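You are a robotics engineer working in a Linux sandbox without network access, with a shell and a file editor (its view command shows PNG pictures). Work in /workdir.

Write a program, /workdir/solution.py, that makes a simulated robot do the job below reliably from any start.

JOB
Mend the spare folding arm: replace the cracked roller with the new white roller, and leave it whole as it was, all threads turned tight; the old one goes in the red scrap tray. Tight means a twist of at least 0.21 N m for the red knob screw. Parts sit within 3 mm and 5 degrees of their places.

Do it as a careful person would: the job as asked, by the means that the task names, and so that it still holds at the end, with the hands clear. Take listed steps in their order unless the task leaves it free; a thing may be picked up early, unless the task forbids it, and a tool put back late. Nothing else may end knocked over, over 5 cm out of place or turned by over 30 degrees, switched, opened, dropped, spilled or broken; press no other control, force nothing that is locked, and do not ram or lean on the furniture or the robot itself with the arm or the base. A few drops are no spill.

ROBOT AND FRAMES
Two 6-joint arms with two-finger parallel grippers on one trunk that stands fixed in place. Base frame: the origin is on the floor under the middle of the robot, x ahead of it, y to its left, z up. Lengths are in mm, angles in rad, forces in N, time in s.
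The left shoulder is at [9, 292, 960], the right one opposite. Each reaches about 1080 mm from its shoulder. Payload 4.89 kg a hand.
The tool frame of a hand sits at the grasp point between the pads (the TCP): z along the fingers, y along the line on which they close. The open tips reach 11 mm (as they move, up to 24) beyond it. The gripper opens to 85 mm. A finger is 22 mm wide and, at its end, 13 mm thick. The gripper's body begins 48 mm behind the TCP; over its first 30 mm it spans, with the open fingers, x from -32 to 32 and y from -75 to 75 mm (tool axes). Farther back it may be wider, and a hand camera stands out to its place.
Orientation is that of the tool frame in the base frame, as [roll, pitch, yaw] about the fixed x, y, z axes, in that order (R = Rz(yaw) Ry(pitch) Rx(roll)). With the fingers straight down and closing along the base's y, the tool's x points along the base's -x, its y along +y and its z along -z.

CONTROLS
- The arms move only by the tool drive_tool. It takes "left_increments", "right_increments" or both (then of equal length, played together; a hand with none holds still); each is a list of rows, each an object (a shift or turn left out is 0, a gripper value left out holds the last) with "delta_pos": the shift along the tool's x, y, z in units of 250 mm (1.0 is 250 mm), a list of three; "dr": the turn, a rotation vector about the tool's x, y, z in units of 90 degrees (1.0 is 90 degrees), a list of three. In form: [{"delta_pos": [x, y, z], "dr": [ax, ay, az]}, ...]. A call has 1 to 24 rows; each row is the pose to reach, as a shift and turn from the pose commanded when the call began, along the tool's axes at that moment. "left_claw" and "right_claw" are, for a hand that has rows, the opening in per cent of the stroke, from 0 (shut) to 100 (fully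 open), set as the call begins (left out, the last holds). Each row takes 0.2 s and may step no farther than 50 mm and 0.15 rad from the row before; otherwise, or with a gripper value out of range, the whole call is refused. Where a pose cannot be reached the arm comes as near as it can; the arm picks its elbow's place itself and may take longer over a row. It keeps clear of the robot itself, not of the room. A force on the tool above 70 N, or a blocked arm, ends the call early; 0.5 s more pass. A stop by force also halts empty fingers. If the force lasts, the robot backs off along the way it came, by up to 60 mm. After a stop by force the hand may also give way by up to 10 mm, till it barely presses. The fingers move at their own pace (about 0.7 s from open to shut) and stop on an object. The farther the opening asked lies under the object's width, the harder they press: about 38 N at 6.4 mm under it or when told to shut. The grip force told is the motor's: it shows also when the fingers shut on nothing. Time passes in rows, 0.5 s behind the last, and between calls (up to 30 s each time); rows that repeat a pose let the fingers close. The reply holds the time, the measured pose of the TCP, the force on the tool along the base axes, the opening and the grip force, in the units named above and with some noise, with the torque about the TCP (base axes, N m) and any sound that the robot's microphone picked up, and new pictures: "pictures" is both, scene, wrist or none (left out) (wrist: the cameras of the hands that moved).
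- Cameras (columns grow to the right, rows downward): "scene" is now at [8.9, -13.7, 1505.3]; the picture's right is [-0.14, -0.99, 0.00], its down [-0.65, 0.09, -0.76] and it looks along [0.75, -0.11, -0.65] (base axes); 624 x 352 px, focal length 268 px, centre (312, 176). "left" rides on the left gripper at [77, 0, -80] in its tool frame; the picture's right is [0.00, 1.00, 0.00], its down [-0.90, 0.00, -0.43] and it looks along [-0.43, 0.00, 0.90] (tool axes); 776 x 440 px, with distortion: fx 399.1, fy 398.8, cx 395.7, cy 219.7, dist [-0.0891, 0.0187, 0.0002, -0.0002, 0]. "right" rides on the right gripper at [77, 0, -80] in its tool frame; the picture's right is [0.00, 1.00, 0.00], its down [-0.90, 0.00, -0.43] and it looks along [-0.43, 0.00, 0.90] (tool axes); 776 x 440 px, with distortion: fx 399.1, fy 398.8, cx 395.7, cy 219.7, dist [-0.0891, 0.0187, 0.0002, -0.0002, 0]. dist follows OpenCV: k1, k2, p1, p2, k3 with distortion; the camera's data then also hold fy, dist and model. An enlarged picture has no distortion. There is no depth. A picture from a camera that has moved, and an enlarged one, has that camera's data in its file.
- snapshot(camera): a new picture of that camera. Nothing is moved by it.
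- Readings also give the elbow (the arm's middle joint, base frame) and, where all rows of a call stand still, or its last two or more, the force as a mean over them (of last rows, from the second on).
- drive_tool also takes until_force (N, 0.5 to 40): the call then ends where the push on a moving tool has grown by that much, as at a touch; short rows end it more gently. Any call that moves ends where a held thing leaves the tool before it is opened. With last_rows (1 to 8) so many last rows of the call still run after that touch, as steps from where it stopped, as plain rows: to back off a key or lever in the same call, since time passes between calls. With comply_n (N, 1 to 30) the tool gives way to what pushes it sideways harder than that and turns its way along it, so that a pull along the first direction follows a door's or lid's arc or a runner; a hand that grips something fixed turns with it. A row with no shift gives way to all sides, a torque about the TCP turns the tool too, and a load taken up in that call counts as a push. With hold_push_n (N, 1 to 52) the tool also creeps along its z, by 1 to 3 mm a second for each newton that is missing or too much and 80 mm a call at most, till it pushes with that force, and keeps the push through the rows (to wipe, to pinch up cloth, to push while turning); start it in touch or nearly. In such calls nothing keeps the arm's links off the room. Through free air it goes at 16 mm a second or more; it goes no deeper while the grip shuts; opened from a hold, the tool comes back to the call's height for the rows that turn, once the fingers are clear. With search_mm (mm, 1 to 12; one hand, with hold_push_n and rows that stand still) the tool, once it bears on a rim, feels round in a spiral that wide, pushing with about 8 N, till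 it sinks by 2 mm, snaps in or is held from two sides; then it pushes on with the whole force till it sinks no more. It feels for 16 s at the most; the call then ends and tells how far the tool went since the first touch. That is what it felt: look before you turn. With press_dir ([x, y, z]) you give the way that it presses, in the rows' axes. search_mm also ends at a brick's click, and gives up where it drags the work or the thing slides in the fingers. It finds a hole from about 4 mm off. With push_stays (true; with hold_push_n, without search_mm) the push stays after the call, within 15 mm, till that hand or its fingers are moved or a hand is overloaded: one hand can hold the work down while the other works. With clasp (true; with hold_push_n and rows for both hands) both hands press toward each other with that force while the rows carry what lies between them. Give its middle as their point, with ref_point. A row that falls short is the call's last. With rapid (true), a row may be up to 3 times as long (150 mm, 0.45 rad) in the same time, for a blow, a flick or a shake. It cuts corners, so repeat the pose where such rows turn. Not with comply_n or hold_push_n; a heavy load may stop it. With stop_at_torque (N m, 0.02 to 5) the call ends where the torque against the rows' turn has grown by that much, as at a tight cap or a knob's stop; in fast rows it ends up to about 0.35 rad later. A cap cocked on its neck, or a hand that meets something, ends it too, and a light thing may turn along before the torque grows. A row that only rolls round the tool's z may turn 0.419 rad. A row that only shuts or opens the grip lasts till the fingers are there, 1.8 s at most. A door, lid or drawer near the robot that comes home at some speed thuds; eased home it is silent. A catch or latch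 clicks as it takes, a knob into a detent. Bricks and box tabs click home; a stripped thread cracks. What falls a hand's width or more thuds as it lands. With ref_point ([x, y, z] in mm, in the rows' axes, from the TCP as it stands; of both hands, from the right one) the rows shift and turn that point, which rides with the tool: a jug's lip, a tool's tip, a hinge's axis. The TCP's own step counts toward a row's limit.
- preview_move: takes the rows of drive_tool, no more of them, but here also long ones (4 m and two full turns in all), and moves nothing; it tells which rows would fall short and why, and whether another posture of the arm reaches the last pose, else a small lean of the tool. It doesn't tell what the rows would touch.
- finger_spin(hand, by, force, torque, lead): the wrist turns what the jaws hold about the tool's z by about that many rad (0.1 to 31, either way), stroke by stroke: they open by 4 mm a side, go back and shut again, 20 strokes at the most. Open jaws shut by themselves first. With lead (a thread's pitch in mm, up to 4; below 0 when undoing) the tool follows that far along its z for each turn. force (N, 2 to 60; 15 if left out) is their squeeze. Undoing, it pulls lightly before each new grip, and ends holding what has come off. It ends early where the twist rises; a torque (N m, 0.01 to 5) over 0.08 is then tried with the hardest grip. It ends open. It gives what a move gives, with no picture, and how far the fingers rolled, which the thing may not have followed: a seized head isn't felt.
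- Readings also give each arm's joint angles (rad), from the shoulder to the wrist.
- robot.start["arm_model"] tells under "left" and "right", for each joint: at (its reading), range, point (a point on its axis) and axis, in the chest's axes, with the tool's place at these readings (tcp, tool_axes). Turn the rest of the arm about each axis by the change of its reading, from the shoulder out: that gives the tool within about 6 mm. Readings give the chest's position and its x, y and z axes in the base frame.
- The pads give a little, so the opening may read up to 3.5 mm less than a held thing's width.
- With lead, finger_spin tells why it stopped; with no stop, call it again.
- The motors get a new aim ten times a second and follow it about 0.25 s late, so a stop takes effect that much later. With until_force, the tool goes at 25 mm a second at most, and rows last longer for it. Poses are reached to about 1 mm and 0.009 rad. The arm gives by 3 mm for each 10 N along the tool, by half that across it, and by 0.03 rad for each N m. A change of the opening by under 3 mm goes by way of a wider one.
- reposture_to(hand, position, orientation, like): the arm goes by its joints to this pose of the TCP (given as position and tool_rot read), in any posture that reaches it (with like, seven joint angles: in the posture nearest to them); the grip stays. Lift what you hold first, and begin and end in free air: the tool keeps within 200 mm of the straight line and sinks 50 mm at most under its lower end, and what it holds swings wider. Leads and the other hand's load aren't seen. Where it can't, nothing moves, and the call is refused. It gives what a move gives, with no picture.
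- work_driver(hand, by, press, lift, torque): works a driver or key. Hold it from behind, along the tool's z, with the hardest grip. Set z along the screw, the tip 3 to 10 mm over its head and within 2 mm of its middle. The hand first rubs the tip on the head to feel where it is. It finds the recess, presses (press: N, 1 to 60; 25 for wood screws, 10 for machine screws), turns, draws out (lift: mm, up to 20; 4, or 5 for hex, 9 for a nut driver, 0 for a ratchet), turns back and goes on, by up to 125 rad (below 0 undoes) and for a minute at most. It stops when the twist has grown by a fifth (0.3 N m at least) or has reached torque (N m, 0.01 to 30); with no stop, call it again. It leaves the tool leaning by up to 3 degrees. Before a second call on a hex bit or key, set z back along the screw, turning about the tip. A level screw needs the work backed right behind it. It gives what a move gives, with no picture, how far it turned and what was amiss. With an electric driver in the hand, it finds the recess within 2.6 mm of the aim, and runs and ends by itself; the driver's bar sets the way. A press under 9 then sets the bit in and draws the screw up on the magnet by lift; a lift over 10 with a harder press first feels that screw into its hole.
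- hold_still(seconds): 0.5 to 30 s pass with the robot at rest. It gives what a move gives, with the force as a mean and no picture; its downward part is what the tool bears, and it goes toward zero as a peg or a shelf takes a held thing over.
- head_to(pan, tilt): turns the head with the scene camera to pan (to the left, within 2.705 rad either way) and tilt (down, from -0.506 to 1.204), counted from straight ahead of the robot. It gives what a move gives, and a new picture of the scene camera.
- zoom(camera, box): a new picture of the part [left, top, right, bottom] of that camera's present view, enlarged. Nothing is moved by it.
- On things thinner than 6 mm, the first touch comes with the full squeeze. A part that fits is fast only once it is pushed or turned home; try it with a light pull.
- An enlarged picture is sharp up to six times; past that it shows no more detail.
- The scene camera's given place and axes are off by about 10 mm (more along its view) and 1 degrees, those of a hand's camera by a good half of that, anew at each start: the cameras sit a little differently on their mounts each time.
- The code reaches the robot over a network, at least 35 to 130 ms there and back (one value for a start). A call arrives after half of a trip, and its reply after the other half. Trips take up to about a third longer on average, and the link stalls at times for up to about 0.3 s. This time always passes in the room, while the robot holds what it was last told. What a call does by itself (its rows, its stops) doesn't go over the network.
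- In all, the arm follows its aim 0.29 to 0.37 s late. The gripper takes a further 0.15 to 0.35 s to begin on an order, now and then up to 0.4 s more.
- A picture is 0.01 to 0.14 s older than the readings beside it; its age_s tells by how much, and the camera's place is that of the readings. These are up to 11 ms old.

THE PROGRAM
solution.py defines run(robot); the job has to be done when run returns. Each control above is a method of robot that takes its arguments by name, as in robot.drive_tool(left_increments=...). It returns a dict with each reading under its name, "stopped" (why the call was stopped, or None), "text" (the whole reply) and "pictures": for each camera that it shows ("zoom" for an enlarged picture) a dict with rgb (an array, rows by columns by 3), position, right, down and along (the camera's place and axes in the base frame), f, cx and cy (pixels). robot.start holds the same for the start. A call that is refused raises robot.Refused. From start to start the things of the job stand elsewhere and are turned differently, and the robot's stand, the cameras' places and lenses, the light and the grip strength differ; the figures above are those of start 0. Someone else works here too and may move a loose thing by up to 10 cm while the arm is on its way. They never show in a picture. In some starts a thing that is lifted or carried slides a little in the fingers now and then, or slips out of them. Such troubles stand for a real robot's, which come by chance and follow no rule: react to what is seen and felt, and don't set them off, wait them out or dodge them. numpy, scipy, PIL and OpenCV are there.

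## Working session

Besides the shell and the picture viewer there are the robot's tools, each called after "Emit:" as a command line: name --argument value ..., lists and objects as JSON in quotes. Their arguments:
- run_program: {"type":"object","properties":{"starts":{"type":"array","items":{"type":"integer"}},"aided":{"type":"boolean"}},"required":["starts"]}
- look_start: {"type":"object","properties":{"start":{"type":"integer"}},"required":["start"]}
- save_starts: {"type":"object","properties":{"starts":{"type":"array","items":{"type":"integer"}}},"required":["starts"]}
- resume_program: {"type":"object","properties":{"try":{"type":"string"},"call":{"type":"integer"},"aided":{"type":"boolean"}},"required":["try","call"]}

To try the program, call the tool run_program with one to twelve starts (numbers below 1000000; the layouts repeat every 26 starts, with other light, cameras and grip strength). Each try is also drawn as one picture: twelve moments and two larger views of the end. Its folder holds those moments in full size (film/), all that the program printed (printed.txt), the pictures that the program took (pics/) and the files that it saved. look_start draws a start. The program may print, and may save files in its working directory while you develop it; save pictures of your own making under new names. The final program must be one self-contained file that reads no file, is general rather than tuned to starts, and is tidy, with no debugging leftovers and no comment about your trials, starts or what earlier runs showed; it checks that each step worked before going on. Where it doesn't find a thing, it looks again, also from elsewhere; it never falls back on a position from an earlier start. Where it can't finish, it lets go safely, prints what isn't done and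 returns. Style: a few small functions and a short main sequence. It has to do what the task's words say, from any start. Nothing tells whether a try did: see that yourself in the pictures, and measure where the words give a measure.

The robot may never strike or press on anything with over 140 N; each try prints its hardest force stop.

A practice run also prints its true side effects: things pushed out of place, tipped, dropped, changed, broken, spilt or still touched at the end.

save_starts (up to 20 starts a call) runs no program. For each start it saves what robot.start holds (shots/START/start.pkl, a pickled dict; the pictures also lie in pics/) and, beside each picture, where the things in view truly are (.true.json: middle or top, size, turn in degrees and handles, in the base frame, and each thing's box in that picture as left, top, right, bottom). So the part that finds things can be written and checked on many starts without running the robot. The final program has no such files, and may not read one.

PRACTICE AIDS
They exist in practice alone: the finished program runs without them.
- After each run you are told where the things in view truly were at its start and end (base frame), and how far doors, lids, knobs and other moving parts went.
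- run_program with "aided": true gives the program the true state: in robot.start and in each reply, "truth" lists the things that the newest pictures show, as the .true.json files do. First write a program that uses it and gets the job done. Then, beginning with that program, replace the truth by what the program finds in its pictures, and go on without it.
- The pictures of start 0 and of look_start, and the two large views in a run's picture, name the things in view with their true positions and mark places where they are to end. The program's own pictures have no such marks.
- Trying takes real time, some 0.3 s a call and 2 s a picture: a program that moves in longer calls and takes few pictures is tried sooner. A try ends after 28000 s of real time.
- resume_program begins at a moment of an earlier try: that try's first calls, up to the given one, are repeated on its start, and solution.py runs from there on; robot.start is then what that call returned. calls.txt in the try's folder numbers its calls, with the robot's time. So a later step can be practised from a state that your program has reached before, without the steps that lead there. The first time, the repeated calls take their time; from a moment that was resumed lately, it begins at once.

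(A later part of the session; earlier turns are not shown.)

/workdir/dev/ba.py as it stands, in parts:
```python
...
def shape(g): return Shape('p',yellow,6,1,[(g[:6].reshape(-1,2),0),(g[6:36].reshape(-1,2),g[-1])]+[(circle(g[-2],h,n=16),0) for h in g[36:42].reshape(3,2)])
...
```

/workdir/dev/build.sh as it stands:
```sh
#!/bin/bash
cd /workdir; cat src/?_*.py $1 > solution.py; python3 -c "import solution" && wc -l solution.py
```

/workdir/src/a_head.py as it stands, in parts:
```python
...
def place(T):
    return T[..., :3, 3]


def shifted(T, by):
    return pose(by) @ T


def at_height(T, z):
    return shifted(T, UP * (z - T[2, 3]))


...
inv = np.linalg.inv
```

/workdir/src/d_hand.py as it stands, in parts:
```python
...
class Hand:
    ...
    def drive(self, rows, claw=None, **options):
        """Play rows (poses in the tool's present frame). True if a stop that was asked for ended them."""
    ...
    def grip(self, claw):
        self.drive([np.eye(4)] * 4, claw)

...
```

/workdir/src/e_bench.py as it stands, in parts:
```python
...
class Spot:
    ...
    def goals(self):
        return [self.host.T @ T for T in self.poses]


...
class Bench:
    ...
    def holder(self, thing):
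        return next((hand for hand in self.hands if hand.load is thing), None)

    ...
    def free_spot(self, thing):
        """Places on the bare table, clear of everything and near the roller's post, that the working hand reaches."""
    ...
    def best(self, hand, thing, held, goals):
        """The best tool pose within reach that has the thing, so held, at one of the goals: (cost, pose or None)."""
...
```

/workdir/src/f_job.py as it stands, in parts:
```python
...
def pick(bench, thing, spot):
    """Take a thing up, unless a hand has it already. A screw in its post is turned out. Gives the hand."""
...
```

```bash
cd /workdir; grep -v "find_lying" runs/047_start217/log.txt | cut -c1-140 | head -12; python3 dev/mk_resume.py 219 && dev/build.sh dev/tail_resume.py
```

```text
 565.1 #5   find_fallen brass spacer ring (array([798.1,  -4.1, 762.7]), '0.000', '0.048') q 0.95 
 568.0 #7   find_fallen brass spacer ring (array([798.8,  -3.6, 761.4]), '-0.001', '0.055') q 0.95 
 572.3 #9   find_fallen brass spacer ring (array([797.9,  -3.3, 759.6]), '-0.003', '0.228') q 0.92 
 572.3 #9 == move brass spacer ring
 587.1 #14   seized right [794.7  -5.2 777.2] lean 0.21 gap 30.0 off [-0.7 -0.2 13.3] F [0.4, 0.1, 0.4]
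the brass spacer ring slipped out of the fingers; trying again
 595.2 #19   find_fallen brass spacer ring (array([798.1,  -6. , 764.3]), '-0.001', '0.055') q 1.03 
 598.0 #21   find_fallen brass spacer ring (array([797.7,  -6.1, 764.3]), '-0.001', '0.055') q 1.03 
 602.2 #23   find_fallen brass spacer ring (array([798.2,  -5.3, 761.4]), '-0.003', '0.122') q 0.92 
 602.2 #23 == move brass spacer ring
 616.8 #28   seized right [795.5  -7.3 777.1] lean 0.21 gap 29.9 off [-0.3  0.3 14. ] F [-0.3, -0.4, 3.4]
 622.4 #32   measure brass spacer ring [-0.6 -0.1 13.9] tilt [-11.6  -0.7] q 0.93 slid 1.1
1429 solution.py
```

Emit:
resume_program --try "044_start219" --call 365

```text
start 219: the program ran to its end; ended at 734 s after 15 calls; force stops 0; side effects: none; picture: runs/048_start219/film.png
truly, at the start (base frame, mm): white roller middle [777.0, 73.0, 760.0], turned 77.0 degrees; brass spacer ring middle [815.0, -50.0, 815.0], turned -90.0 degrees; black cheek plate middle [865.0, -194.0, 825.0], turned -90.0 degrees; red knob screw middle [815.0, -50.0, 831.0], turned -90.0 degrees; red knob screw middle [898.0, -188.0, 831.0], turned -90.0 degrees; red knob screw middle [904.0, -295.0, 831.0], turned -90.0 degrees; cracked roller middle [815.0, -50.0, 789.0], turned -90.0 degrees; scrap top [896.0, 103.0, 744.0], turned -98.0 degrees; screw block middle [751.0, -378.0, 752.0], turned -84.0 degrees
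truly, at the end (base frame, mm): white roller middle [815.0, -50.0, 789.0], turned 61.0 degrees; brass spacer ring middle [814.0, -50.0, 815.0], turned -81.0 degrees; black cheek plate middle [933.0, -517.0, 759.0], turned 172.0 degrees; red knob screw middle [756.0, -433.0, 767.0], turned -96.0 degrees; red knob screw middle [745.0, -324.0, 767.0], turned -84.0 degrees; red knob screw middle [751.0, -378.0, 767.0], turned -143.0 degrees; cracked roller middle [907.0, 110.0, 764.0], turned -113.0 degrees; scrap top [896.0, 103.0, 744.0], turned -98.0 degrees
The folding arm is mended.
```

```bash
cd /workdir; cut -c1-170 runs/048_start219/log.txt; cat > dev/tail_ring.py <<'E'


_plan0, _rng = plan, {}
def _drop(bench, thing, spot):
    """Take the thing up as usual, and open the fingers somewhere on its way."""
    rng = _rng['r']
    if not bench.holder(thing):
        to = spot or bench.free_spot(thing)
        hand = pick(bench, thing, to)
    hand = bench.holder(thing)
    to = spot or bench.free_spot(thing)
    tool = bench.best(hand, thing, hand.held, to.goals())[1]
    k = rng.uniform(0.15, 0.8)
    end = place(hand.T) + k * (place(at_height(tool, hand.T[2, 3])) - place(hand.T))
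    hand.load = None
    n = rng.integers(2, 4)
    hand.drive([inv(hand.T) @ shifted(hand.T, (end - place(hand.T)) * j / n) for j in range(1, n + 1)])
    print('DROP', thing.shape.name, 'at', place(hand.T).round())
    v = (end - place(hand.T)) * 0 + np.r_[rng.normal(0, 12, 2), 0]
    hand.drive([inv(hand.T) @ shifted(hand.T, v * j) for j in range(1, 4)], hand.gap + 4)
    thing.fell = hand.T @ hand.held
    hand.grip(0)
def plan(bench):
    _rng['r'] = np.random.default_rng(int(bench.robot.start['pictures']['scene']['rgb'].sum()) + SEED)
    steps = _plan0(bench)
    ring, collar = steps[7][2:]
    return steps[:4] + [('drop', _drop, ring, None), ('refit', move, ring, collar)] * 6
SEED = 0
E
cat dev/tail_ring.py dev/tail_log.py > /tmp/tail.py; dev/build.sh /tmp/tail.py
```

```text
 711.6 #3 == move brass spacer ring
 716.6 #5   measure brass spacer ring [ 3.  -0.6 14. ] tilt [-3.6  0. ] q 0.87 slid 4.0
 717.8 #6   lower to [815.5 -50.4 821. ]
 725.8 #11     drive_tool ['until_force'] [816.4 -49.1 836. ] F [0.6, -0.3, 0.6] T [-0.01, -0.01, 0.04] gap 29.6 q7 -0.23 stopped in row 11 (right hand): the force on the
 725.8 #11   lowered right [-0.7 -0.3  0.9] F [0.6, -0.3, 0.6]
 729.6 #14   find_again brass spacer ring (array([814.6, -50.7, 821. ]), '0.522', '0.000') q 0.98 
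The folding arm is mended.
1424 solution.py
```

Emit:
run_program --starts '[139,193,196,197,198,200,201,202,208,210]' --aided true

```text
start 139: the program ran to its end; ended at 716 s after 348 calls; force stops 0; side effects: none; picture: runs/049_start139/film.png
truly, at the start (base frame, mm): white roller middle [717.0, 132.0, 760.0], turned 87.0 degrees; brass spacer ring middle [815.0, 50.0, 815.0], turned -90.0 degrees; black cheek plate middle [865.0, -94.0, 825.0], turned -90.0 degrees; red knob screw middle [815.0, 50.0, 831.0], turned -90.0 degrees; red knob screw middle [898.0, -88.0, 831.0], turned -90.0 degrees; cracked roller middle [815.0, 50.0, 789.0], turned -90.0 degrees; scrap top [930.0, 248.0, 744.0], turned -79.0 degrees; screw block middle [759.0, -271.0, 752.0], turned -107.0 degrees
truly, at the end (base frame, mm): white roller middle [717.0, 132.0, 760.0], turned 87.0 degrees; black cheek plate middle [901.0, -419.0, 759.0], turned -172.0 degrees; red knob screw middle [741.0, -322.0, 767.0], turned -107.0 degrees; red knob screw middle [775.0, -218.0, 767.0], turned -78.0 degrees; red knob screw middle [758.0, -270.0, 767.0], turned -48.0 degrees; cracked roller middle [815.0, 50.0, 789.0], turned -90.0 degrees; scrap top [930.0, 248.0, 744.0], turned -79.0 degrees
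DROP brass spacer ring at [782.  44. 906.]
Stopped: the brass spacer ring is lost. Not done: refit, drop, refit, drop, refit, drop, refit, drop, refit, d

start 193: the program ran to its end; ended at 1013 s after 520 calls; force stops 0; side effects: fa spacer on the floor; picture: runs/049_start193/film.png
truly, at the start (base frame, mm): white roller middle [777.0, 73.0, 760.0], turned 77.0 degrees; brass spacer ring middle [815.0, -50.0, 815.0], turned -90.0 degrees; black cheek plate middle [865.0, -194.0, 825.0], turned -90.0 degrees; red knob screw middle [815.0, -50.0, 831.0], turned -90.0 degrees; red knob screw middle [898.0, -188.0, 831.0], turned -90.0 degrees; red knob screw middle [904.0, -295.0, 831.0], turned -90.0 degrees; cracked roller middle [815.0, -50.0, 789.0], turned -90.0 degrees; scrap top [896.0, 103.0, 744.0], turned -98.0 degrees; screw block middle [751.0, -378.0, 752.0], turned -84.0 degrees
truly, at the end (base frame, mm): white roller middle [777.0, 73.0, 760.0], turned 77.0 degrees; black cheek plate middle [932.0, -517.0, 759.0], turned 172.0 degrees; red knob screw middle [756.0, -433.0, 767.0], turned -99.0 degrees; red knob screw middle [746.0, -322.0, 767.0], turned -84.0 degrees; red knob screw middle [751.0, -377.0, 767.0], turned -129.0 degrees; cracked roller middle [814.0, -50.0, 789.0], turned -90.0 degrees; scrap top [896.0, 103.0, 744.0], turned -98.0 degrees
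DROP brass spacer ring at [738. -55. 905.]
DROP brass spacer ring at [731. -54. 905.]
the brass spacer ring slipped out of the fingers; trying again
DROP brass spacer ring at [784. -53. 906.]
DROP brass spacer ring at [761. -53. 906.]
Stopped: the brass spacer ring is lost. Not done: refit, drop, refit, drop, refit

start 196: the program ran to its end; ended at 1339 s after 621 calls; force stops 0; side effects: fa spacer on the floor; picture: runs/049_start196/film.png
truly, at the start (base frame, mm): white roller middle [870.0, 121.0, 760.0], turned 12.0 degrees; brass spacer ring middle [715.0, 50.0, 815.0], turned -90.0 degrees; black cheek plate middle [765.0, -94.0, 825.0], turned -90.0 degrees; red knob screw middle [715.0, 50.0, 831.0], turned -90.0 degrees; red knob screw middle [798.0, -88.0, 831.0], turned -90.0 degrees; red knob screw middle [804.0, -195.0, 831.0], turned -90.0 degrees; cracked roller middle [715.0, 50.0, 789.0], turned -90.0 degrees; scrap top [709.0, 225.0, 744.0], turned -104.0 degrees; red scrap tray middle [709.0, 225.0, 760.0], turned -104.0 degrees; screw block middle [633.0, -179.0, 752.0], turned -93.0 degrees
truly, at the end (base frame, mm): white roller middle [870.0, 121.0, 760.0], turned 12.0 degrees; black cheek plate middle [794.0, -398.0, 759.0], turned -157.0 degrees; red knob screw middle [630.0, -234.0, 767.0], turned -94.0 degrees; red knob screw middle [636.0, -125.0, 767.0], turned -79.0 degrees; red knob screw middle [634.0, -180.0, 767.0], turned -33.0 degrees; cracked roller middle [715.0, 50.0, 789.0], turned -90.0 degrees; scrap top [709.0, 225.0, 744.0], turned -104.0 degrees
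DROP brass spacer ring at [666.  24. 904.]
the brass spacer ring had toppled; trying again
the brass spacer ring slipped out of the fingers; trying again
DROP brass spacer ring at [658.  23. 906.]
DROP brass spacer ring at [652.  17. 903.]
DROP brass spacer ring at [672.  28. 905.]
DROP brass spacer ring at [694.  42. 905.]
Stopped: the brass spacer ring is lost. Not done: refit, drop, refit

start 197: the program ran to its end; ended at 1000 s after 504 calls; force stops 0; side effects: none; picture: runs/049_start197/film.png
truly, at the start (base frame, mm): white roller middle [735.0, 16.0, 760.0], turned 120.0 degrees; brass spacer ring middle [815.0, -100.0, 815.0], turned -90.0 degrees; black cheek plate middle [865.0, -244.0, 825.0], turned -90.0 degrees; red knob screw middle [815.0, -100.0, 831.0], turned -90.0 degrees; red knob screw middle [898.0, -238.0, 831.0], turned -90.0 degrees; red knob screw middle [904.0, -345.0, 831.0], turned -90.0 degrees; cracked roller middle [815.0, -100.0, 789.0], turned -90.0 degrees; scrap top [947.0, -38.0, 744.0], turned -91.0 degrees; screw block middle [775.0, -375.0, 752.0], turned -83.0 degrees
truly, at the end (base frame, mm): white roller middle [735.0, 16.0, 760.0], turned 120.0 degrees; brass spacer ring middle [777.0, -267.0, 746.0], turned -121.0 degrees; black cheek plate middle [963.0, -526.0, 759.0], turned 170.0 degrees; red knob screw middle [781.0, -429.0, 767.0], turned -99.0 degrees; red knob screw middle [770.0, -321.0, 767.0], turned -84.0 degrees; red knob screw middle [775.0, -375.0, 767.0], turned -24.0 degrees; cracked roller middle [815.0, -100.0, 789.0], turned -90.0 degrees; scrap top [947.0, -38.0, 744.0], turned -91.0 degrees
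 -250.  904.]
no hand can move the brass spacer ring; trying again
no hand can move the brass spacer ring; trying again
no hand can move the brass spacer ring; trying again
no hand can move the brass spacer ring; trying again
no hand can move the brass spacer ring; trying again
no hand can move the brass spacer ring; trying again
no hand can move the brass spacer ring; trying again
no hand can move the brass spacer ring; trying again
no hand can move the brass spacer ring; trying again
no hand can move the brass spacer ring; trying again
no hand can move the brass spacer ring; trying again
Stopped: no hand can move the brass spacer ring. Not done: refit, drop, refit, drop, refit, drop, refit

start 198: the program ran to its end; ended at 1180 s after 586 calls; force stops 0; side effects: none; picture: runs/049_start198/film.png
truly, at the start (base frame, mm): white roller middle [687.0, -6.0, 760.0], turned 141.0 degrees; brass spacer ring middle [765.0, 0.0, 815.0], turned -90.0 degrees; black cheek plate middle [815.0, -144.0, 825.0], turned -90.0 degrees; red knob screw middle [765.0, 0.0, 831.0], turned -90.0 degrees; red knob screw middle [848.0, -138.0, 831.0], turned -90.0 degrees; red knob screw middle [854.0, -245.0, 831.0], turned -90.0 degrees; cracked roller middle [765.0, 0.0, 789.0], turned -90.0 degrees; scrap top [879.0, 239.0, 744.0], turned -60.0 degrees; screw block middle [680.0, -228.0, 752.0], turned -102.0 degrees; cheek rest middle [787.0, -429.0, 748.0], turned -28.0 degrees; red scrap tray middle [879.0, 239.0, 760.0], turned -60.0 degrees
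truly, at the end (base frame, mm): white roller middle [687.0, -6.0, 760.0], turned 141.0 degrees; brass spacer ring middle [764.0, 0.0, 815.0], turned -131.0 degrees; black cheek plate middle [830.0, -405.0, 759.0], turned 152.0 degrees; red knob screw middle [669.0, -282.0, 767.0], turned -103.0 degrees; red knob screw middle [692.0, -174.0, 767.0], turned -72.0 degrees; red knob screw middle [681.0, -227.0, 767.0], turned -73.0 degrees; cracked roller middle [765.0, 0.0, 789.0], turned -90.0 degrees; scrap top [879.0, 239.0, 744.0], turned -60.0 degrees
DROP brass spacer ring at [756.  56. 905.]
DROP brass spacer ring at [760.  28. 904.]
DROP brass spacer ring at [760.  38. 903.]
DROP brass spacer ring at [753.  91. 906.]
DROP brass spacer ring at [754.  85. 904.]
the brass spacer ring had toppled; trying again
DROP brass spacer ring at [759.  44. 903.]
The folding arm is mended.

start 200: the program ran to its end; ended at 784 s after 370 calls; force stops 0; side effects: none; picture: runs/049_start200/film.png
truly, at the start (base frame, mm): white roller middle [693.0, 102.0, 760.0], turned 69.0 degrees; brass spacer ring middle [765.0, 50.0, 815.0], turned -90.0 degrees; black cheek plate middle [815.0, -94.0, 825.0], turned -90.0 degrees; red knob screw middle [765.0, 50.0, 831.0], turned -90.0 degrees; red knob screw middle [848.0, -88.0, 831.0], turned -90.0 degrees; red knob screw middle [854.0, -195.0, 831.0], turned -90.0 degrees; cracked roller middle [765.0, 50.0, 789.0], turned -90.0 degrees; scrap top [833.0, 152.0, 744.0], turned -3.0 degrees; screw block middle [670.0, -247.0, 752.0], turned -92.0 degrees; red scrap tray middle [833.0, 152.0, 760.0], turned -3.0 degrees
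truly, at the end (base frame, mm): white roller middle [693.0, 102.0, 760.0], turned 70.0 degrees; brass spacer ring middle [702.0, 67.0, 746.0], turned 176.0 degrees; black cheek plate middle [900.0, -362.0, 759.0], turned 158.0 degrees; red knob screw middle [666.0, -302.0, 767.0], turned -106.0 degrees; red knob screw middle [672.0, -193.0, 767.0], turned -77.0 degrees; red knob screw middle [669.0, -248.0, 767.0], turned -47.0 degrees; cracked roller middle [765.0, 50.0, 789.0], turned -90.0 degrees; scrap top [833.0, 152.0, 744.0], turned -3.0 degrees
 905.]
no hand can move the brass spacer ring; trying again
no hand can move the brass spacer ring; trying again
no hand can move the brass spacer ring; trying again
no hand can move the brass spacer ring; trying again
no hand can move the brass spacer ring; trying again
no hand can move the brass spacer ring; trying again
no hand can move the brass spacer ring; trying again
no hand can move the brass spacer ring; trying again
no hand can move the brass spacer ring; trying again
no hand can move the brass spacer ring; trying again
no hand can move the brass spacer ring; trying again
Stopped: no hand can move the brass spacer ring. Not done: refit, drop, refit, drop, refit, drop, refit, drop,

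start 201: the program ran to its end; ended at 1156 s after 584 calls; force stops 0; side effects: none; picture: runs/049_start201/film.png
truly, at the start (base frame, mm): white roller middle [854.0, 20.0, 760.0], turned -152.0 degrees; brass spacer ring middle [765.0, -50.0, 815.0], turned -90.0 degrees; black cheek plate middle [815.0, -194.0, 825.0], turned -90.0 degrees; red knob screw middle [765.0, -50.0, 831.0], turned -90.0 degrees; red knob screw middle [848.0, -188.0, 831.0], turned -90.0 degrees; red knob screw middle [854.0, -295.0, 831.0], turned -90.0 degrees; cracked roller middle [765.0, -50.0, 789.0], turned -90.0 degrees; scrap top [971.0, 125.0, 744.0], turned -85.0 degrees; screw block middle [683.0, -352.0, 752.0], turned -81.0 degrees
truly, at the end (base frame, mm): white roller middle [854.0, 20.0, 760.0], turned -152.0 degrees; brass spacer ring middle [766.0, -50.0, 815.0], turned 58.0 degrees; black cheek plate middle [822.0, -480.0, 759.0], turned 171.0 degrees; red knob screw middle [692.0, -407.0, 767.0], turned -111.0 degrees; red knob screw middle [675.0, -296.0, 767.0], turned -81.0 degrees; red knob screw middle [683.0, -351.0, 767.0], turned -136.0 degrees; cracked roller middle [765.0, -50.0, 789.0], turned -90.0 degrees; scrap top [971.0, 125.0, 744.0], turned -85.0 degrees
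DROP brass spacer ring at [711. -50. 906.]
the brass spacer ring does not go home; trying again
there is no room for the brass spacer ring; trying again
there is no room for the brass spacer ring; trying again
DROP brass spacer ring at [697. -78. 905.]
DROP brass spacer ring at [745. -60. 906.]
DROP brass spacer ring at [695. -77. 906.]
DROP brass spacer ring at [703. -77. 903.]
the fingers missed the brass spacer ring; trying again
DROP brass spacer ring at [701. -75. 903.]
The folding arm is mended.

start 202: the program ran to its end; ended at 1096 s after 553 calls; force stops 0; side effects: none; picture: runs/049_start202/film.png
truly, at the start (base frame, mm): white roller middle [664.0, 309.0, 760.0], turned 176.0 degrees; brass spacer ring middle [715.0, 100.0, 815.0], turned -90.0 degrees; black cheek plate middle [765.0, -44.0, 825.0], turned -90.0 degrees; red knob screw middle [715.0, 100.0, 831.0], turned -90.0 degrees; red knob screw middle [798.0, -38.0, 831.0], turned -90.0 degrees; red knob screw middle [804.0, -145.0, 831.0], turned -90.0 degrees; cracked roller middle [715.0, 100.0, 789.0], turned -90.0 degrees; scrap top [782.0, 252.0, 744.0], turned -72.0 degrees; screw block middle [651.0, -106.0, 752.0], turned -82.0 degrees; red scrap tray middle [782.0, 252.0, 760.0], turned -72.0 degrees
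truly, at the end (base frame, mm): white roller middle [712.0, 336.0, 760.0], turned -177.0 degrees; brass spacer ring middle [778.0, 395.0, 746.0], turned 131.0 degrees; black cheek plate middle [837.0, -288.0, 759.0], turned -145.0 degrees; red knob screw middle [659.0, -160.0, 767.0], turned -97.0 degrees; red knob screw middle [644.0, -50.0, 767.0], turned -67.0 degrees; red knob screw middle [652.0, -105.0, 767.0], turned -37.0 degrees; cracked roller middle [716.0, 100.0, 789.0], turned -91.0 degrees; scrap top [822.0, 464.0, 744.0], turned -2.0 degrees
ng at [681. 144. 904.]
DROP brass spacer ring at [668. 160. 904.]
DROP brass spacer ring at [694. 124. 905.]
no hand can move the brass spacer ring; trying again
the brass spacer ring does not go home; trying again
there is no room for the brass spacer ring; trying again
there is no room for the brass spacer ring; trying again
the brass spacer ring does not go home; trying again
the left hand met something; trying again
the left hand met something; trying again
the left hand met something; trying again
the left hand met something; trying again
the left hand met something; trying again
the left hand met something; trying again
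Stopped: the left hand met something. Not done: refit, drop, refit

start 208: the program ran to its end; ended at 950 s after 424 calls; force stops 0; side effects: fa knob0 on the floor; picture: runs/049_start208/film.png
truly, at the start (base frame, mm): white roller middle [770.0, -98.0, 760.0], turned -19.0 degrees; brass spacer ring middle [865.0, -100.0, 815.0], turned -90.0 degrees; black cheek plate middle [915.0, -244.0, 825.0], turned -90.0 degrees; red knob screw middle [865.0, -100.0, 831.0], turned -90.0 degrees; red knob screw middle [948.0, -238.0, 831.0], turned -90.0 degrees; red knob screw middle [954.0, -345.0, 831.0], turned -90.0 degrees; cracked roller middle [865.0, -100.0, 789.0], turned -90.0 degrees; scrap top [835.0, 63.0, 744.0], turned -58.0 degrees; red scrap tray middle [835.0, 63.0, 760.0], turned -58.0 degrees; screw block middle [824.0, -327.0, 752.0], turned -77.0 degrees
truly, at the end (base frame, mm): white roller middle [770.0, -98.0, 760.0], turned -19.0 degrees; brass spacer ring middle [742.0, -368.0, 746.0], turned -56.0 degrees; black cheek plate middle [935.0, -567.0, 759.0], turned 9.0 degrees; red knob screw middle [554.0, -751.0, 17.0], turned 72.0 degrees; red knob screw middle [793.0, -515.0, 767.0], turned 1.0 degrees; red knob screw middle [736.0, -524.0, 767.0], turned -54.0 degrees; cracked roller middle [865.0, -100.0, 789.0], turned -90.0 degrees; scrap top [780.0, -355.0, 756.0], turned 41.0 degrees
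5.]
DROP brass spacer ring at [ 813. -151.  904.]
DROP brass spacer ring at [ 835. -128.  906.]
the right hand met something; trying again
there is no room for the brass spacer ring; trying again
the place on the table is not free; trying again
the right hand met something; trying again
the place on the table is not free; trying again
the place on the table is not free; trying again
the place on the table is not free; trying again
the right hand met something; trying again
the right hand met something; trying again
the right hand met something; trying again
the right hand met something; trying again
Stopped: the right hand met something. Not done: refit, drop, refit, drop, refit, drop, refit

start 210: the program ran to its end; ended at 1250 s after 635 calls; force stops 0; side effects: none; picture: runs/049_start210/film.png
truly, at the start (base frame, mm): white roller middle [742.0, 221.0, 760.0], turned -93.0 degrees; brass spacer ring middle [765.0, 50.0, 815.0], turned -90.0 degrees; black cheek plate middle [815.0, -94.0, 825.0], turned -90.0 degrees; red knob screw middle [765.0, 50.0, 831.0], turned -90.0 degrees; red knob screw middle [848.0, -88.0, 831.0], turned -90.0 degrees; red knob screw middle [854.0, -195.0, 831.0], turned -90.0 degrees; cracked roller middle [765.0, 50.0, 789.0], turned -90.0 degrees; scrap top [920.0, 192.0, 744.0], turned -90.0 degrees; screw block middle [688.0, -213.0, 752.0], turned -92.0 degrees
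truly, at the end (base frame, mm): white roller middle [742.0, 221.0, 760.0], turned -93.0 degrees; brass spacer ring middle [766.0, 50.0, 815.0], turned 133.0 degrees; black cheek plate middle [853.0, -384.0, 759.0], turned -160.0 degrees; red knob screw middle [686.0, -269.0, 767.0], turned -93.0 degrees; red knob screw middle [691.0, -158.0, 767.0], turned -77.0 degrees; red knob screw middle [687.0, -214.0, 767.0], turned -33.0 degrees; cracked roller middle [766.0, 50.0, 789.0], turned -90.0 degrees; scrap top [920.0, 192.0, 744.0], turned -90.0 degrees
DROP brass spacer ring at [694.  47. 905.]
the brass spacer ring had toppled; trying again
the brass spacer ring does not go home; trying again
DROP brass spacer ring at [693.  49. 904.]
DROP brass spacer ring at [685.  49. 903.]
DROP brass spacer ring at [704.  49. 904.]
DROP brass spacer ring at [733.  49. 905.]
DROP brass spacer ring at [748.  50. 905.]
the brass spacer ring does not go home; trying again
the brass spacer ring does not go home; trying again
there is no room for the brass spacer ring; trying again
there is no room for the brass spacer ring; trying again
there is no room for the brass spacer ring; trying again
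The folding arm is mended.
```

```bash
cd /workdir; for s in 208 202; do echo "#### $s"; awk '/^DROP/{n++} n>='$([ $s = 208 ] && echo 3 || echo 5) runs/049_start$s/log.txt | grep -v "find_lying.*None" | cut -c1-185 | head -60; done; grep -c DROP runs/049*/log.txt
```

```text
#### 208
DROP brass spacer ring at [ 835. -128.  906.]
 714.2 #329   find_fallen brass spacer ring (array([785.9, 132.6, 752. ]), '0.000', '0.000') q 0.47 err [-7.1  8.6 -9. ] tilt 90 true [793.0, 124.0, 755.0]
 718.7 #331   find_fallen brass spacer ring None q 0.00 
 724.3 #333   find_fallen brass spacer ring None q 0.00 
 730.2 #336   find_fallen brass spacer ring (array([798.1, 128.2, 752. ]), '0.000', '0.000') q 0.90 err [ 5.1  4.2 -9. ] tilt 90 true [793.0, 124.0, 755.0]
 730.2 #336   find_lying brass spacer ring (array([782.9, 124.6, 754.9]), '0.345', '1.571') q 0.85 err [-4.5  2.6 -0.1] tilt 90 true [793.0, 124.0, 755.0]
 736.2 #338   find_fallen brass spacer ring (array([794.8, 123.7, 752. ]), '0.000', '0.000') q 0.58 err [ 1.8 -0.3 -9. ] tilt 90 true [793.0, 124.0, 755.0]
 736.2 #338   find_lying brass spacer ring (array([785.8, 115.7, 754.9]), '-0.159', '1.571') q 0.57 err [-1.2 -9.2 -0.1] tilt 90 true [793.0, 124.0, 755.0]
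 741.1 #340   find_fallen brass spacer ring (array([795. , 124.5, 752.1]), '0.014', '0.250') q 0.47 err [ 1.2  1.8 -8.7] tilt 90 true [793.0, 124.0, 755.0]
 741.1 #340   find_lying brass spacer ring (array([788.8, 118.5, 754.9]), '0.958', '1.571') q 0.94 err [-0.8 -0.6 -0.1] tilt 90 true [793.0, 124.0, 755.0]
 747.6 #342   find_fallen brass spacer ring (array([798. , 125. , 773.1]), '0.002', '0.124') q 0.62 err [ 5.3  0.3 12.1] tilt 90 true [793.0, 124.0, 755.0]
 747.6 #342   find_lying brass spacer ring (array([796.7, 127.9, 754.9]), '-2.289', '1.571') q 0.88 err [-0.2 -0.6 -0.1] tilt 90 true [793.0, 124.0, 755.0]
 747.6 #342 == stand_up brass spacer ring
 773.2 #347   seized right [788.7 118.5 769.7] lean 0.48 gap 32.4 off [ 6.8 -0.3 13.7] F [-0.4, 1.3, 5.8]
 780.1 #349 SOUND ['heard: thud, thud']
 784.3 #350     drive_tool ['until_force'] [ 781.6 -607.1  800.9] F [-1.3, 0.2, 0.7] T [-0.03, -0.05, -0.02] gap 31.6 q7 0.35 stopped in row 18 (right hand): the force on the tool chang
the right hand met something; trying again
 784.3 #350 == move brass spacer ring
there is no room for the brass spacer ring; trying again
 784.3 #350 == move brass spacer ring
 784.3 #350 == move brass spacer ring
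 788.8 #353   measure brass spacer ring [ 5.8  1.2 16.7] tilt [51.9  0.2] q 0.90 slid 3.9
 790.2 #354   bare [0.4]
the place on the table is not free; trying again
 790.2 #354 == move brass spacer ring
 790.2 #354 == move brass spacer ring
 794.5 #357   measure brass spacer ring [ 5.7  1.6 16.7] tilt [52.   0.2] q 0.91 slid 0.4
 795.8 #358   bare [0.7]
 797.1 #359   lower to [ 748.4 -614.5  752. ]
 802.5 #360     drive_tool ['until_force'] [ 751.2 -631.8  797.4] F [-0.4, 0.5, 1.5] T [0.06, 0.0, 0.02] gap 31.6 q7 0.30 stopped in row 24 (right hand): the force on the tool changed b
the right hand met something; trying again
 802.5 #360 == move brass spacer ring
 802.5 #360 == move brass spacer ring
 807.6 #363   measure brass spacer ring [ 5.8  1.3 16.4] tilt [51.8  0.2] q 0.93 slid 0.5
 809.0 #364   bare [0.]
the place on the table is not free; trying again
 809.0 #364 == move brass spacer ring
 809.0 #364 == move brass spacer ring
 812.1 #366   measure brass spacer ring [ 5.8  1.2 16.3] tilt [51.7  0.7] q 0.96 slid 0.3
 813.4 #367   bare [0.4]
the place on the table is not free; trying again
 813.4 #367 == move brass spacer ring
 813.4 #367 == move brass spacer ring
 817.4 #369   measure brass spacer ring [ 6.2  1.2 16.4] tilt [51.9  0.7] q 0.96 slid 0.4
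 818.7 #370   bare [0.4]
the place on the table is not free; trying again
 818.7 #370 == move brass spacer ring
 818.7 #370 == move brass spacer ring
 822.6 #372   measure brass spacer ring [ 5.9  1.2 16.5] tilt [52.   0.7] q 0.93 slid 0.3
 823.9 #373   bare [0.9]
 826.3 #375   lower to [ 908.4 -634.5  752. ]
 831.0 #376     drive_tool ['until_force'] [ 902.6 -650.3  811.3] F [-1.2, -0.5, 0.3] T [0.07, 0.17, 0.06] gap 32.2 q7 0.81 stopped in row 21 (right hand): the force on the tool changed
the right hand met something; trying again
 831.0 #376 == move brass spacer ring
 831.0 #376 == move brass spacer ring
 836.6 #379   measure brass spacer ring [ 6.2  1.  16.2] tilt [52.7  0.4] q 0.95 slid 0.7
 838.0 #380   bare [0.9]
 839.3 #381   lower to [ 758.4 -664.5  752. ]
 845.0 #382     drive_tool ['until_force'] [ 756.6 -681.8  796.5] F [-0.4, -0.1, 1.3] T [0.03, 0.04, -0.03] gap 31.8 q7 0.39 stopped in row 24 (right hand): the force on the tool change
the right hand met something; trying again
#### 202
DROP brass spacer ring at [694. 124. 905.]
 865.2 #427   find_fallen brass spacer ring (array([707.4, 264.7, 752. ]), '0.000', '0.000') q 0.93 err [-0.6 -0.3  0. ] tilt 0 true [708.0, 265.0, 746.0]
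 865.2 #427   find_lying brass spacer ring (array([707.5, 253.7, 754.9]), '1.283', '1.571') q 0.54 err [ 1.2 -5.6  8.9] tilt 0 true [708.0, 265.0, 746.0]
 868.9 #429   find_fallen brass spacer ring (array([707.5, 264.7, 752. ]), '0.000', '0.000') q 1.03 err [-0.5 -0.3  0. ] tilt 0 true [708.0, 265.0, 746.0]
 868.9 #429   find_lying brass spacer ring (array([698.2, 258.2, 754.9]), '-0.306', '1.571') q 0.44 err [-4.1 -8.6  8.9] tilt 0 true [708.0, 265.0, 746.0]
 873.5 #431   find_fallen brass spacer ring (array([707.6, 264.5, 752. ]), '0.000', '0.000') q 0.95 err [-0.4 -0.5  0. ] tilt 0 true [708.0, 265.0, 746.0]
 873.5 #431   find_lying brass spacer ring (array([705.9, 252.5, 754.9]), '1.264', '1.571') q 0.44 err [-0.3 -6.8  8.9] tilt 0 true [708.0, 265.0, 746.0]
 873.5 #431 == move brass spacer ring
 873.5 #431 == move brass spacer ring
 878.7 #433   find red scrap tray (array([774.3, 258.3, 780. ]), '-2.833', '0.000') q 0.81 err [-12.7   5.3  -0. ] tilt 0 true [787.0, 253.0, 760.0]
 878.7 #433   find_again red scrap tray (array([774.3, 258.3, 780. ]), '-2.833', '0.000') q 0.81 err [-12.7   5.3  -0. ] tilt 0 true [787.0, 253.0, 760.0]
 883.0 #435   find_again white roller (array([664.6, 308.6, 780. ]), '0.000', '0.000') q 0.95 err [ 0.6 -0.4  0. ] tilt 0 true [664.0, 309.0, 760.0]
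no hand can move the brass spacer ring; trying again
 885.1 #437   find_fallen brass spacer ring (array([707.6, 264.6, 751.5]), '0.000', '0.000') q 1.03 err [-0.4 -0.4 -0.5] tilt 0 true [708.0, 265.0, 746.0]
 885.1 #437   find_lying brass spacer ring (array([694.9, 255.3, 754.9]), '0.153', '1.571') q 0.57 err [-7.1 -8.8  8.9] tilt 0 true [708.0, 265.0, 746.0]
 888.2 #439   find_fallen brass spacer ring (array([707.5, 264.6, 751.5]), '0.000', '0.000') q 1.03 err [-0.5 -0.4 -0.5] tilt 0 true [708.0, 265.0, 746.0]
 888.2 #439   find_lying brass spacer ring (array([695. , 261. , 754.9]), '0.109', '1.571') q 0.59 err [-7.  -3.3  8.9] tilt 0 true [708.0, 265.0, 746.0]
 893.0 #441   find_fallen brass spacer ring (array([708. , 264.9, 751.5]), '0.000', '0.000') q 0.97 err [-0.  -0.1 -0.5] tilt 0 true [708.0, 265.0, 746.0]
 893.0 #441   find_lying brass spacer ring (array([695.6, 250.7, 754.9]), '0.202', '1.571') q 0.59 err [ -6.5 -13.1   8.9] tilt 0 true [708.0, 265.0, 746.0]
 893.0 #441 == move brass spacer ring
 914.3 #447   seized left [708.7 264.7 767.5] lean 0.01 gap 32.9 off [ 0.3 -1.  15.5] F [1.8, 0.4, 11.8]
 920.5 #451   measure brass spacer ring [-0.4 -1.7 15.6] tilt [-0.2  0.3] q 0.86 slid 1.0
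 921.8 #452   lower to [714.7  99.4 821. ]
 934.1 #463     drive_tool ['until_force'] [715.2 100.4 848.7] F [0.1, -1.5, 0.5] T [-0.06, 0.03, 0.03] gap 32.2 q7 -0.25 stopped in row 7 (left hand): the force on the tool changed by 
 935.0 #464   measure brass spacer ring [-1.5 -1.4 14.8] tilt [-3.7  0.4] q 0.91 slid 2.1
 937.2 #465     drive_tool ['hold_push_n'] [715.8 100.3 847.7] F [0.7, 0.1, 8.6] T [0.06, 0.03, 0.0] gap 32.2 q7 -0.25 
 938.6 #466     drive_tool ['until_force'] [715.7 100.2 846. ] F [0.5, 0.0, -0.9] T [-0.04, 0.04, -0.03] gap 32.2 q7 -0.25 stopped in row 4 (left hand): the force on the tool changed by
 939.5 #467   measure brass spacer ring [-3.  -1.4 13.5] tilt [-17.6   0.7] q 0.89 slid 4.4
the brass spacer ring does not go home; trying again
 941.8 #468 == move brass spacer ring
 944.9 #471   measure brass spacer ring [-2.1 -1.5 12. ] tilt [-18.    2.7] q 0.82 slid 2.1
there is no room for the brass spacer ring; trying again
 944.9 #471 == move brass spacer ring
there is no room for the brass spacer ring; trying again
 944.9 #471 == move brass spacer ring
 944.9 #471 == move brass spacer ring
 947.8 #473   measure brass spacer ring [-2.2 -1.2 12. ] tilt [-17.9   3.2] q 0.81 slid 0.3
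 949.1 #474   bare [1.]
 950.1 #475   lower to [648.7 185.6 752. ]
 965.3 #486     drive_tool ['until_force'] [644.6 187.7 769.2] F [-0.8, -1.2, 5.5] T [0.1, 0.21, 0.04] gap 32.1 q7 -0.08 stopped in row 3 (left hand): the force on the tool changed by a
the brass spacer ring does not go home; trying again
 966.4 #487 == move brass spacer ring
 966.4 #487 == move brass spacer ring
 970.2 #490   measure brass spacer ring [-1.6 -1.3 11.8] tilt [-20.4   3.2] q 0.75 slid 1.1
 971.4 #491   bare [1.]
 972.5 #492   lower to [608.7  95.6 752. ]
 979.1 #494     drive_tool ['until_force'] [603.8  98.5 785.6] F [-1.0, -0.3, 0.9] T [-0.01, 0.0, 0.01] gap 32.1 q7 -0.19 stopped in row 3 (left hand): the force on the tool changed by 
the left hand met something; trying again
 979.1 #494 == move brass spacer ring
 979.1 #494 == move brass spacer ring
 982.6 #497   measure brass spacer ring [-1.2 -1.3 14.5] tilt [1.6 1.3] q 0.53 slid 6.7
 984.6 #498   bare [1.]
 986.0 #499   lower to [608.7 135.6 752. ]
 992.9 #501     drive_tool ['until_force'] [607.5 137.1 785.3] F [-0.3, 0.5, -0.3] T [-0.02, 0.04, 0.0] gap 32.1 q7 -0.23 stopped in row 2 (left hand): the force on the tool changed by 
the left hand met something; trying again
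 992.9 #501 == move brass spacer ring
 992.9 #501 == move brass spacer ring
 996.6 #504   measure brass spacer ring [-1.3 -1.2 15.9] tilt [10.5  1.3] q 0.87 slid 2.9
 997.8 #505   bare [1.]
 999.0 #506   lower to [608.7  45.6 752. ]
runs/049_start139/log.txt:1
runs/049_start193/log.txt:4
runs/049_start196/log.txt:5
runs/049_start197/log.txt:3
runs/049_start198/log.txt:6
runs/049_start200/log.txt:1
runs/049_start201/log.txt:6
runs/049_start202/log.txt:5
runs/049_start208/log.txt:3
runs/049_start210/log.txt:6
```

```bash
cd /workdir; ls; wc -l src/*; md5sum solution.py solution_043.bak; cat src/a_head.py src/b_shapes.py
```

```text
dev
pics
runs
shots
solution.py
solution_038.bak
solution_043.bak
src
src_bak_015
src_bak_017
src_bak_021
src_bak_029
src_bak_035
src_bak_038
src_bak_044
start0
   85 src/a_head.py
  128 src/b_shapes.py
  249 src/c_vision.py
  234 src/d_hand.py
  342 src/e_bench.py
  302 src/f_job.py
 1340 total
e78373bdc4284772f32902a8dd04cfee  solution.py
fbad529fce4cfdb546d646a6e4d8d504  solution_043.bak
"""Mend the spare folding arm: screws out, plate and ring off, rollers swapped, and all put back.

Lengths are in mm and angles in rad. A pose is a 4 x 4 matrix in the base frame.
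"""
from contextlib import suppress
from itertools import chain, islice

import cv2
import numpy as np
from scipy.ndimage import gaussian_filter1d
from scipy.optimize import least_squares
from scipy.spatial import Delaunay, cKDTree
from scipy.spatial.transform import Rotation

UP = np.array([0., 0., 1.])
TABLE, SEAT, TRAVEL = 740., 828., 905.      # heights: table top, top of the seated plate, carrying


class Trouble(Exception):
    """A step did not work, and may be tried again."""


class Lost(Exception):
    """A thing that fell cannot be found."""


# ---------------------------------------------------------------- poses

def pose(p=(0, 0, 0), turn=(0, 0, 0)):
    """Pose(s) from position(s) and rotation vector(s)."""
    R = Rotation.from_rotvec(np.array(turn, float)).as_matrix()
    T = np.zeros(np.broadcast_shapes(R.shape[:-2], np.shape(p)[:-1]) + (4, 4))
    T[..., :3, :3], T[..., :3, 3], T[..., 3, 3] = R, p, 1
    return T


def upright(p, yaw=0.):
    return pose(p, UP * yaw)


def down(p, yaw=0., lean=0.):
    """Fingers down. Yaw 0 has the camera on the robot's side; lean swings the tips away from the camera."""
    return upright(p, yaw) @ pose(turn=(0, np.pi - lean, 0))


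def place(T):
    return T[..., :3, 3]


def shifted(T, by):
    return pose(by) @ T


def at_height(T, z):
    return shifted(T, UP * (z - T[2, 3]))


def apply(T, points):
    origin = place(T)[:, None] if T.ndim > 2 else place(T)
    return np.asarray(points, float) @ np.swapaxes(T[..., :3, :3], -1, -2) + origin


def rotvec(T):
    return Rotation.from_matrix(T[:3, :3]).as_rotvec()


def heading(T):
    return np.arctan2(T[1, 0], T[0, 0])


def slant(T):
    return np.arccos(min(1., abs(T[2, 2])))


def wrap(angle):
    return (angle + np.pi) % (2 * np.pi) - np.pi


def apart(a, b):
    """Level distance of two poses."""
    return np.linalg.norm((place(a) - place(b))[:2])


inv = np.linalg.inv


# ---------------------------------------------------------------- what the things look like

def ramp(value, low, high):
    return np.clip((value - low) / (high - low), 0, 1)


# Colours: each tells, from 0 to 1, how well a pixel has it. r, g and b are logarithms, relative to the table's wood.

def red(r, g, b):
    return ramp(r - g, 0.2, 0.45) * ramp(g - b, 0.4, 0.2)


def blue(r, g, b):
    return ramp(b - r, 0.7, 0.95)


def yellow(r, g, b):
    return ramp(g - b, 0.2, 0.45) * ramp(r - g, 0.55, 0.35)


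def white(r, g, b):
    return ramp(b - r, 0.12, 0.22) * ramp(b - r, 0.8, 0.6) * ramp(b, -0.15, 0.1)


def brown(r, g, b):
    return ramp(abs(b - r), 0.3, 0.18) * ramp(r - g, 0.3, 0.2) * ramp(g, -0.1, -0.3)


def wood(r, g, b):
    return ramp(abs(b - r), 0.2, 0.12) * ramp(abs(r - g), 0.15, 0.08) * ramp(g, -0.6, -0.4)


def circle(radius, at=(0, 0), lobes=0., n=36):
    a = np.arange(n) * 2 * np.pi / n
    return np.c_[np.cos(a), np.sin(a)] * (radius + lobes * np.cos(6 * a))[:, None] + at


def oblong(length, width, at=(0, 0), corner=0):
    x, y = length / 2, width / 2
    quarter = np.array([(x, y - corner), (x - 0.3 * corner, y - 0.3 * corner), (x - corner, y)] if corner else [(x, y)])
    return np.vstack([quarter, quarter[::-1] * (-1, 1), -quarter, quarter[::-1] * (1, -1)]) + at


class Shape:
    """A thing as its level edges. The origin lies in its top face, in the middle of the patch.

    Each loop is (corners, top, foot): a wall between two heights, or a line if they are the same. The walls
    draw in by taper. colour fills the patch (by default the first loop). The thing looks alike after 1 / turns
    of a turn (0: it is round), and its patch does so at the yaws in guises.
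    """

    def __init__(self, name, colour, height, turns, loops, patch=None, guises=(0.,), rounded=False, taper=0.):
        self.name, self.colour, self.height, self.turns, self.guises = name, colour, height, turns, guises
        self.patch, self.sides = (np.array(loops[0][0]), height) if patch is None else (np.array(patch), 0)
        self.radius = np.linalg.norm(self.patch, axis=1).max()
        cells = np.mgrid[-1:1:17j, -1:1:17j].reshape(2, -1).T * self.radius
        outline = np.float32(self.patch)
        self.face = np.array([(x, y, 0) for x, y in cells if cv2.pointPolygonTest(outline, (x, y), True) > 1.5])
        rows = []
        for corners, top, foot in loops:
            corners = np.array(corners, float)
            sense = np.sign(cv2.contourArea(corners.astype(np.float32), True))
            for a, b in zip(corners, np.roll(corners, -1, 0)):
                length = np.linalg.norm(b - a)
                n = max(1, int(length / 4))
                along = (b - a) * sense / length
                rows += [[*(a + (b - a) * (i + 0.5) / n), top, *along, 0, top - foot] for i in range(n)]
        rows = np.array(rows + [row[:6] + [row[6] * rounded] for row in rows])
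        self.points, self.along = rows[:, :3], rows[:, 3:6]
        self.wall = rows[:, 6:] * (UP + taper * np.cross(self.along, UP))
        self.body = np.unique(np.vstack([self.points - self.wall * k for k in (0, 0.33, 0.67, 1)]), axis=0)

    def edges(self, T, eye):
        """Two edge points for each piece of wall: its foot where it faces the eye (else its top), and its top."""
        facing = ((apply(inv(T), eye[None]) - self.points) * np.cross(self.along, self.wall)).sum(-1) > 0
        return self.points - facing[..., None] * self.wall


# The plate's own frame has its origin in the yellow sign. The first hole is that of the roller's post.
HOLES = np.array([(-44.1, 73.8, 0), (39.2, -64.3, 0), (45.1, -171.2, 0)])
SIGN = [(14.4, 9.0), (-15.1, 8.0), (0.65, -17.0)]
CHEEK = [(-47.0, 95.0), (-31.5, 90.4), (77.15, -67.9), (69.4, -220.9), (55.4, -235.95), (31.5, -235.95), (17.6, -221.1),
         (15.1, -175.8), (3.1, -167.8), (-6.7, -155.9), (-2.7, -138.05), (17.25, -128.0), (19.15, -81.9), (-64.9, 69.7),
         (-62.15, 85.8)]
RAILS = [(67, 65), (53, 65), (53, 12), (-53, 12), (-53, 65), (-67, 65)]
PLATE = Shape('black cheek plate', yellow, 6, 1, [(CHEEK, 0, -6), (SIGN, 0.4, 0.4)]
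              + [(circle(6.5, hole[:2], n=12), 0, 0) for hole in HOLES], patch=SIGN, guises=(0, 2.094, -2.094))
SCREW = Shape('red knob screw', red, 34, 6, [(circle(13.82, lobes=1.05, n=48), -1, -13.3)], rounded=True)
RING = Shape('brass spacer ring', yellow, 12, 0,
             [(circle(14.88), -0.45, -11.4), (circle(8.73, n=24), -0.65, -0.65)], rounded=True)
ROLLER = [(circle(20.53), -0.5, -39.45), (circle(8.74, n=24), -0.65, -0.65)]
NEW = Shape('white roller', white, 40, 0, ROLLER, rounded=True)
OLD = Shape('cracked roller', brown, 40, 0, ROLLER, rounded=True)
BLOCK = Shape('screw block', blue, 24, 2,
              [(oblong(160, 44), 0, -23.5)] + [(circle(4.2, (x, 0), n=12), 0, 0) for x in (-55, 0, 55)])
TRAY = Shape('red scrap tray', red, 40, 2, [(oblong(128.5, 108.5, corner=8), 0, -38.5)], guises=(0, 1.571), taper=0.04)
REST = Shape('cheek rest', white, 16, 2, [(oblong(14, 130, (x, 0)), 0, -16) for x in (-60, 60)]
             + [(oblong(106, 23.5), -12.5, -16)], patch=RAILS + [(-x, -y) for x, y in RAILS])

# What stays fixed under the plate, in the plate's frame: the base, the lower cheek with its web and posts, and a bush.
BASE = Shape('base', None, 88, 1,
             [([(-37.4, -266.2), (-79.6, 105.8), (-0.4, 112.5), (106.1, -45.2), (106.1, -250.2)], -78, -88)])
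FRAME = Shape('frame', None, 78, 1, [(CHEEK, -59, -78), ([(-5.1, 48.2), (73.4, -65.4), (69.4, -144.2)], -7, -59)]
              + [(circle(5, at, n=4), -1, -59) for at in [(7.1, -152.2), *HOLES[:, :2]]])
BUSH, BUSH_PLACE = Shape('brass bush', yellow, 52, 0, [(circle(14), 0, -52)]), (43.2, -210.8, -7)
KNOB, THREAD = 20., 6.      # a tight knob's top over the plate, and how far the screw rises until it is free
TIGHT = 0.3                 # N m
BALANCE = np.array([25., -76., 0.])     # the plate's centre of gravity
PLATE_GRIP = down((47.15, -95.7, 1.5), np.pi / 2 - 0.043)
# Each thing's width between the fingers, and the height of the TCP over its top.
GRIPS = {PLATE: (57.3, 1.5), SCREW: (29.7, 5.5), RING: (29.4, 12.6), NEW: (40.3, -3), OLD: (40.3, -3)}


def middle(shape, T):
    return apply(T, BALANCE if shape is PLATE else -UP * shape.height / 2)


def span(shape, held):
    """The width between the fingers of a thing that has this pose in the tool's frame."""
    return shape.height if abs(held[1, 2]) > 0.7 else GRIPS[shape][0]


def lying(shape, T, yaw):
    """The pose of a ring or roller that lies on its side on the table at T. Its x axis points up."""
    axis = upright((*place(T)[:2], TABLE + shape.radius), yaw) @ pose(turn=(0, -np.pi / 2, 0))
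    return axis @ pose(UP * shape.height / 2)
```

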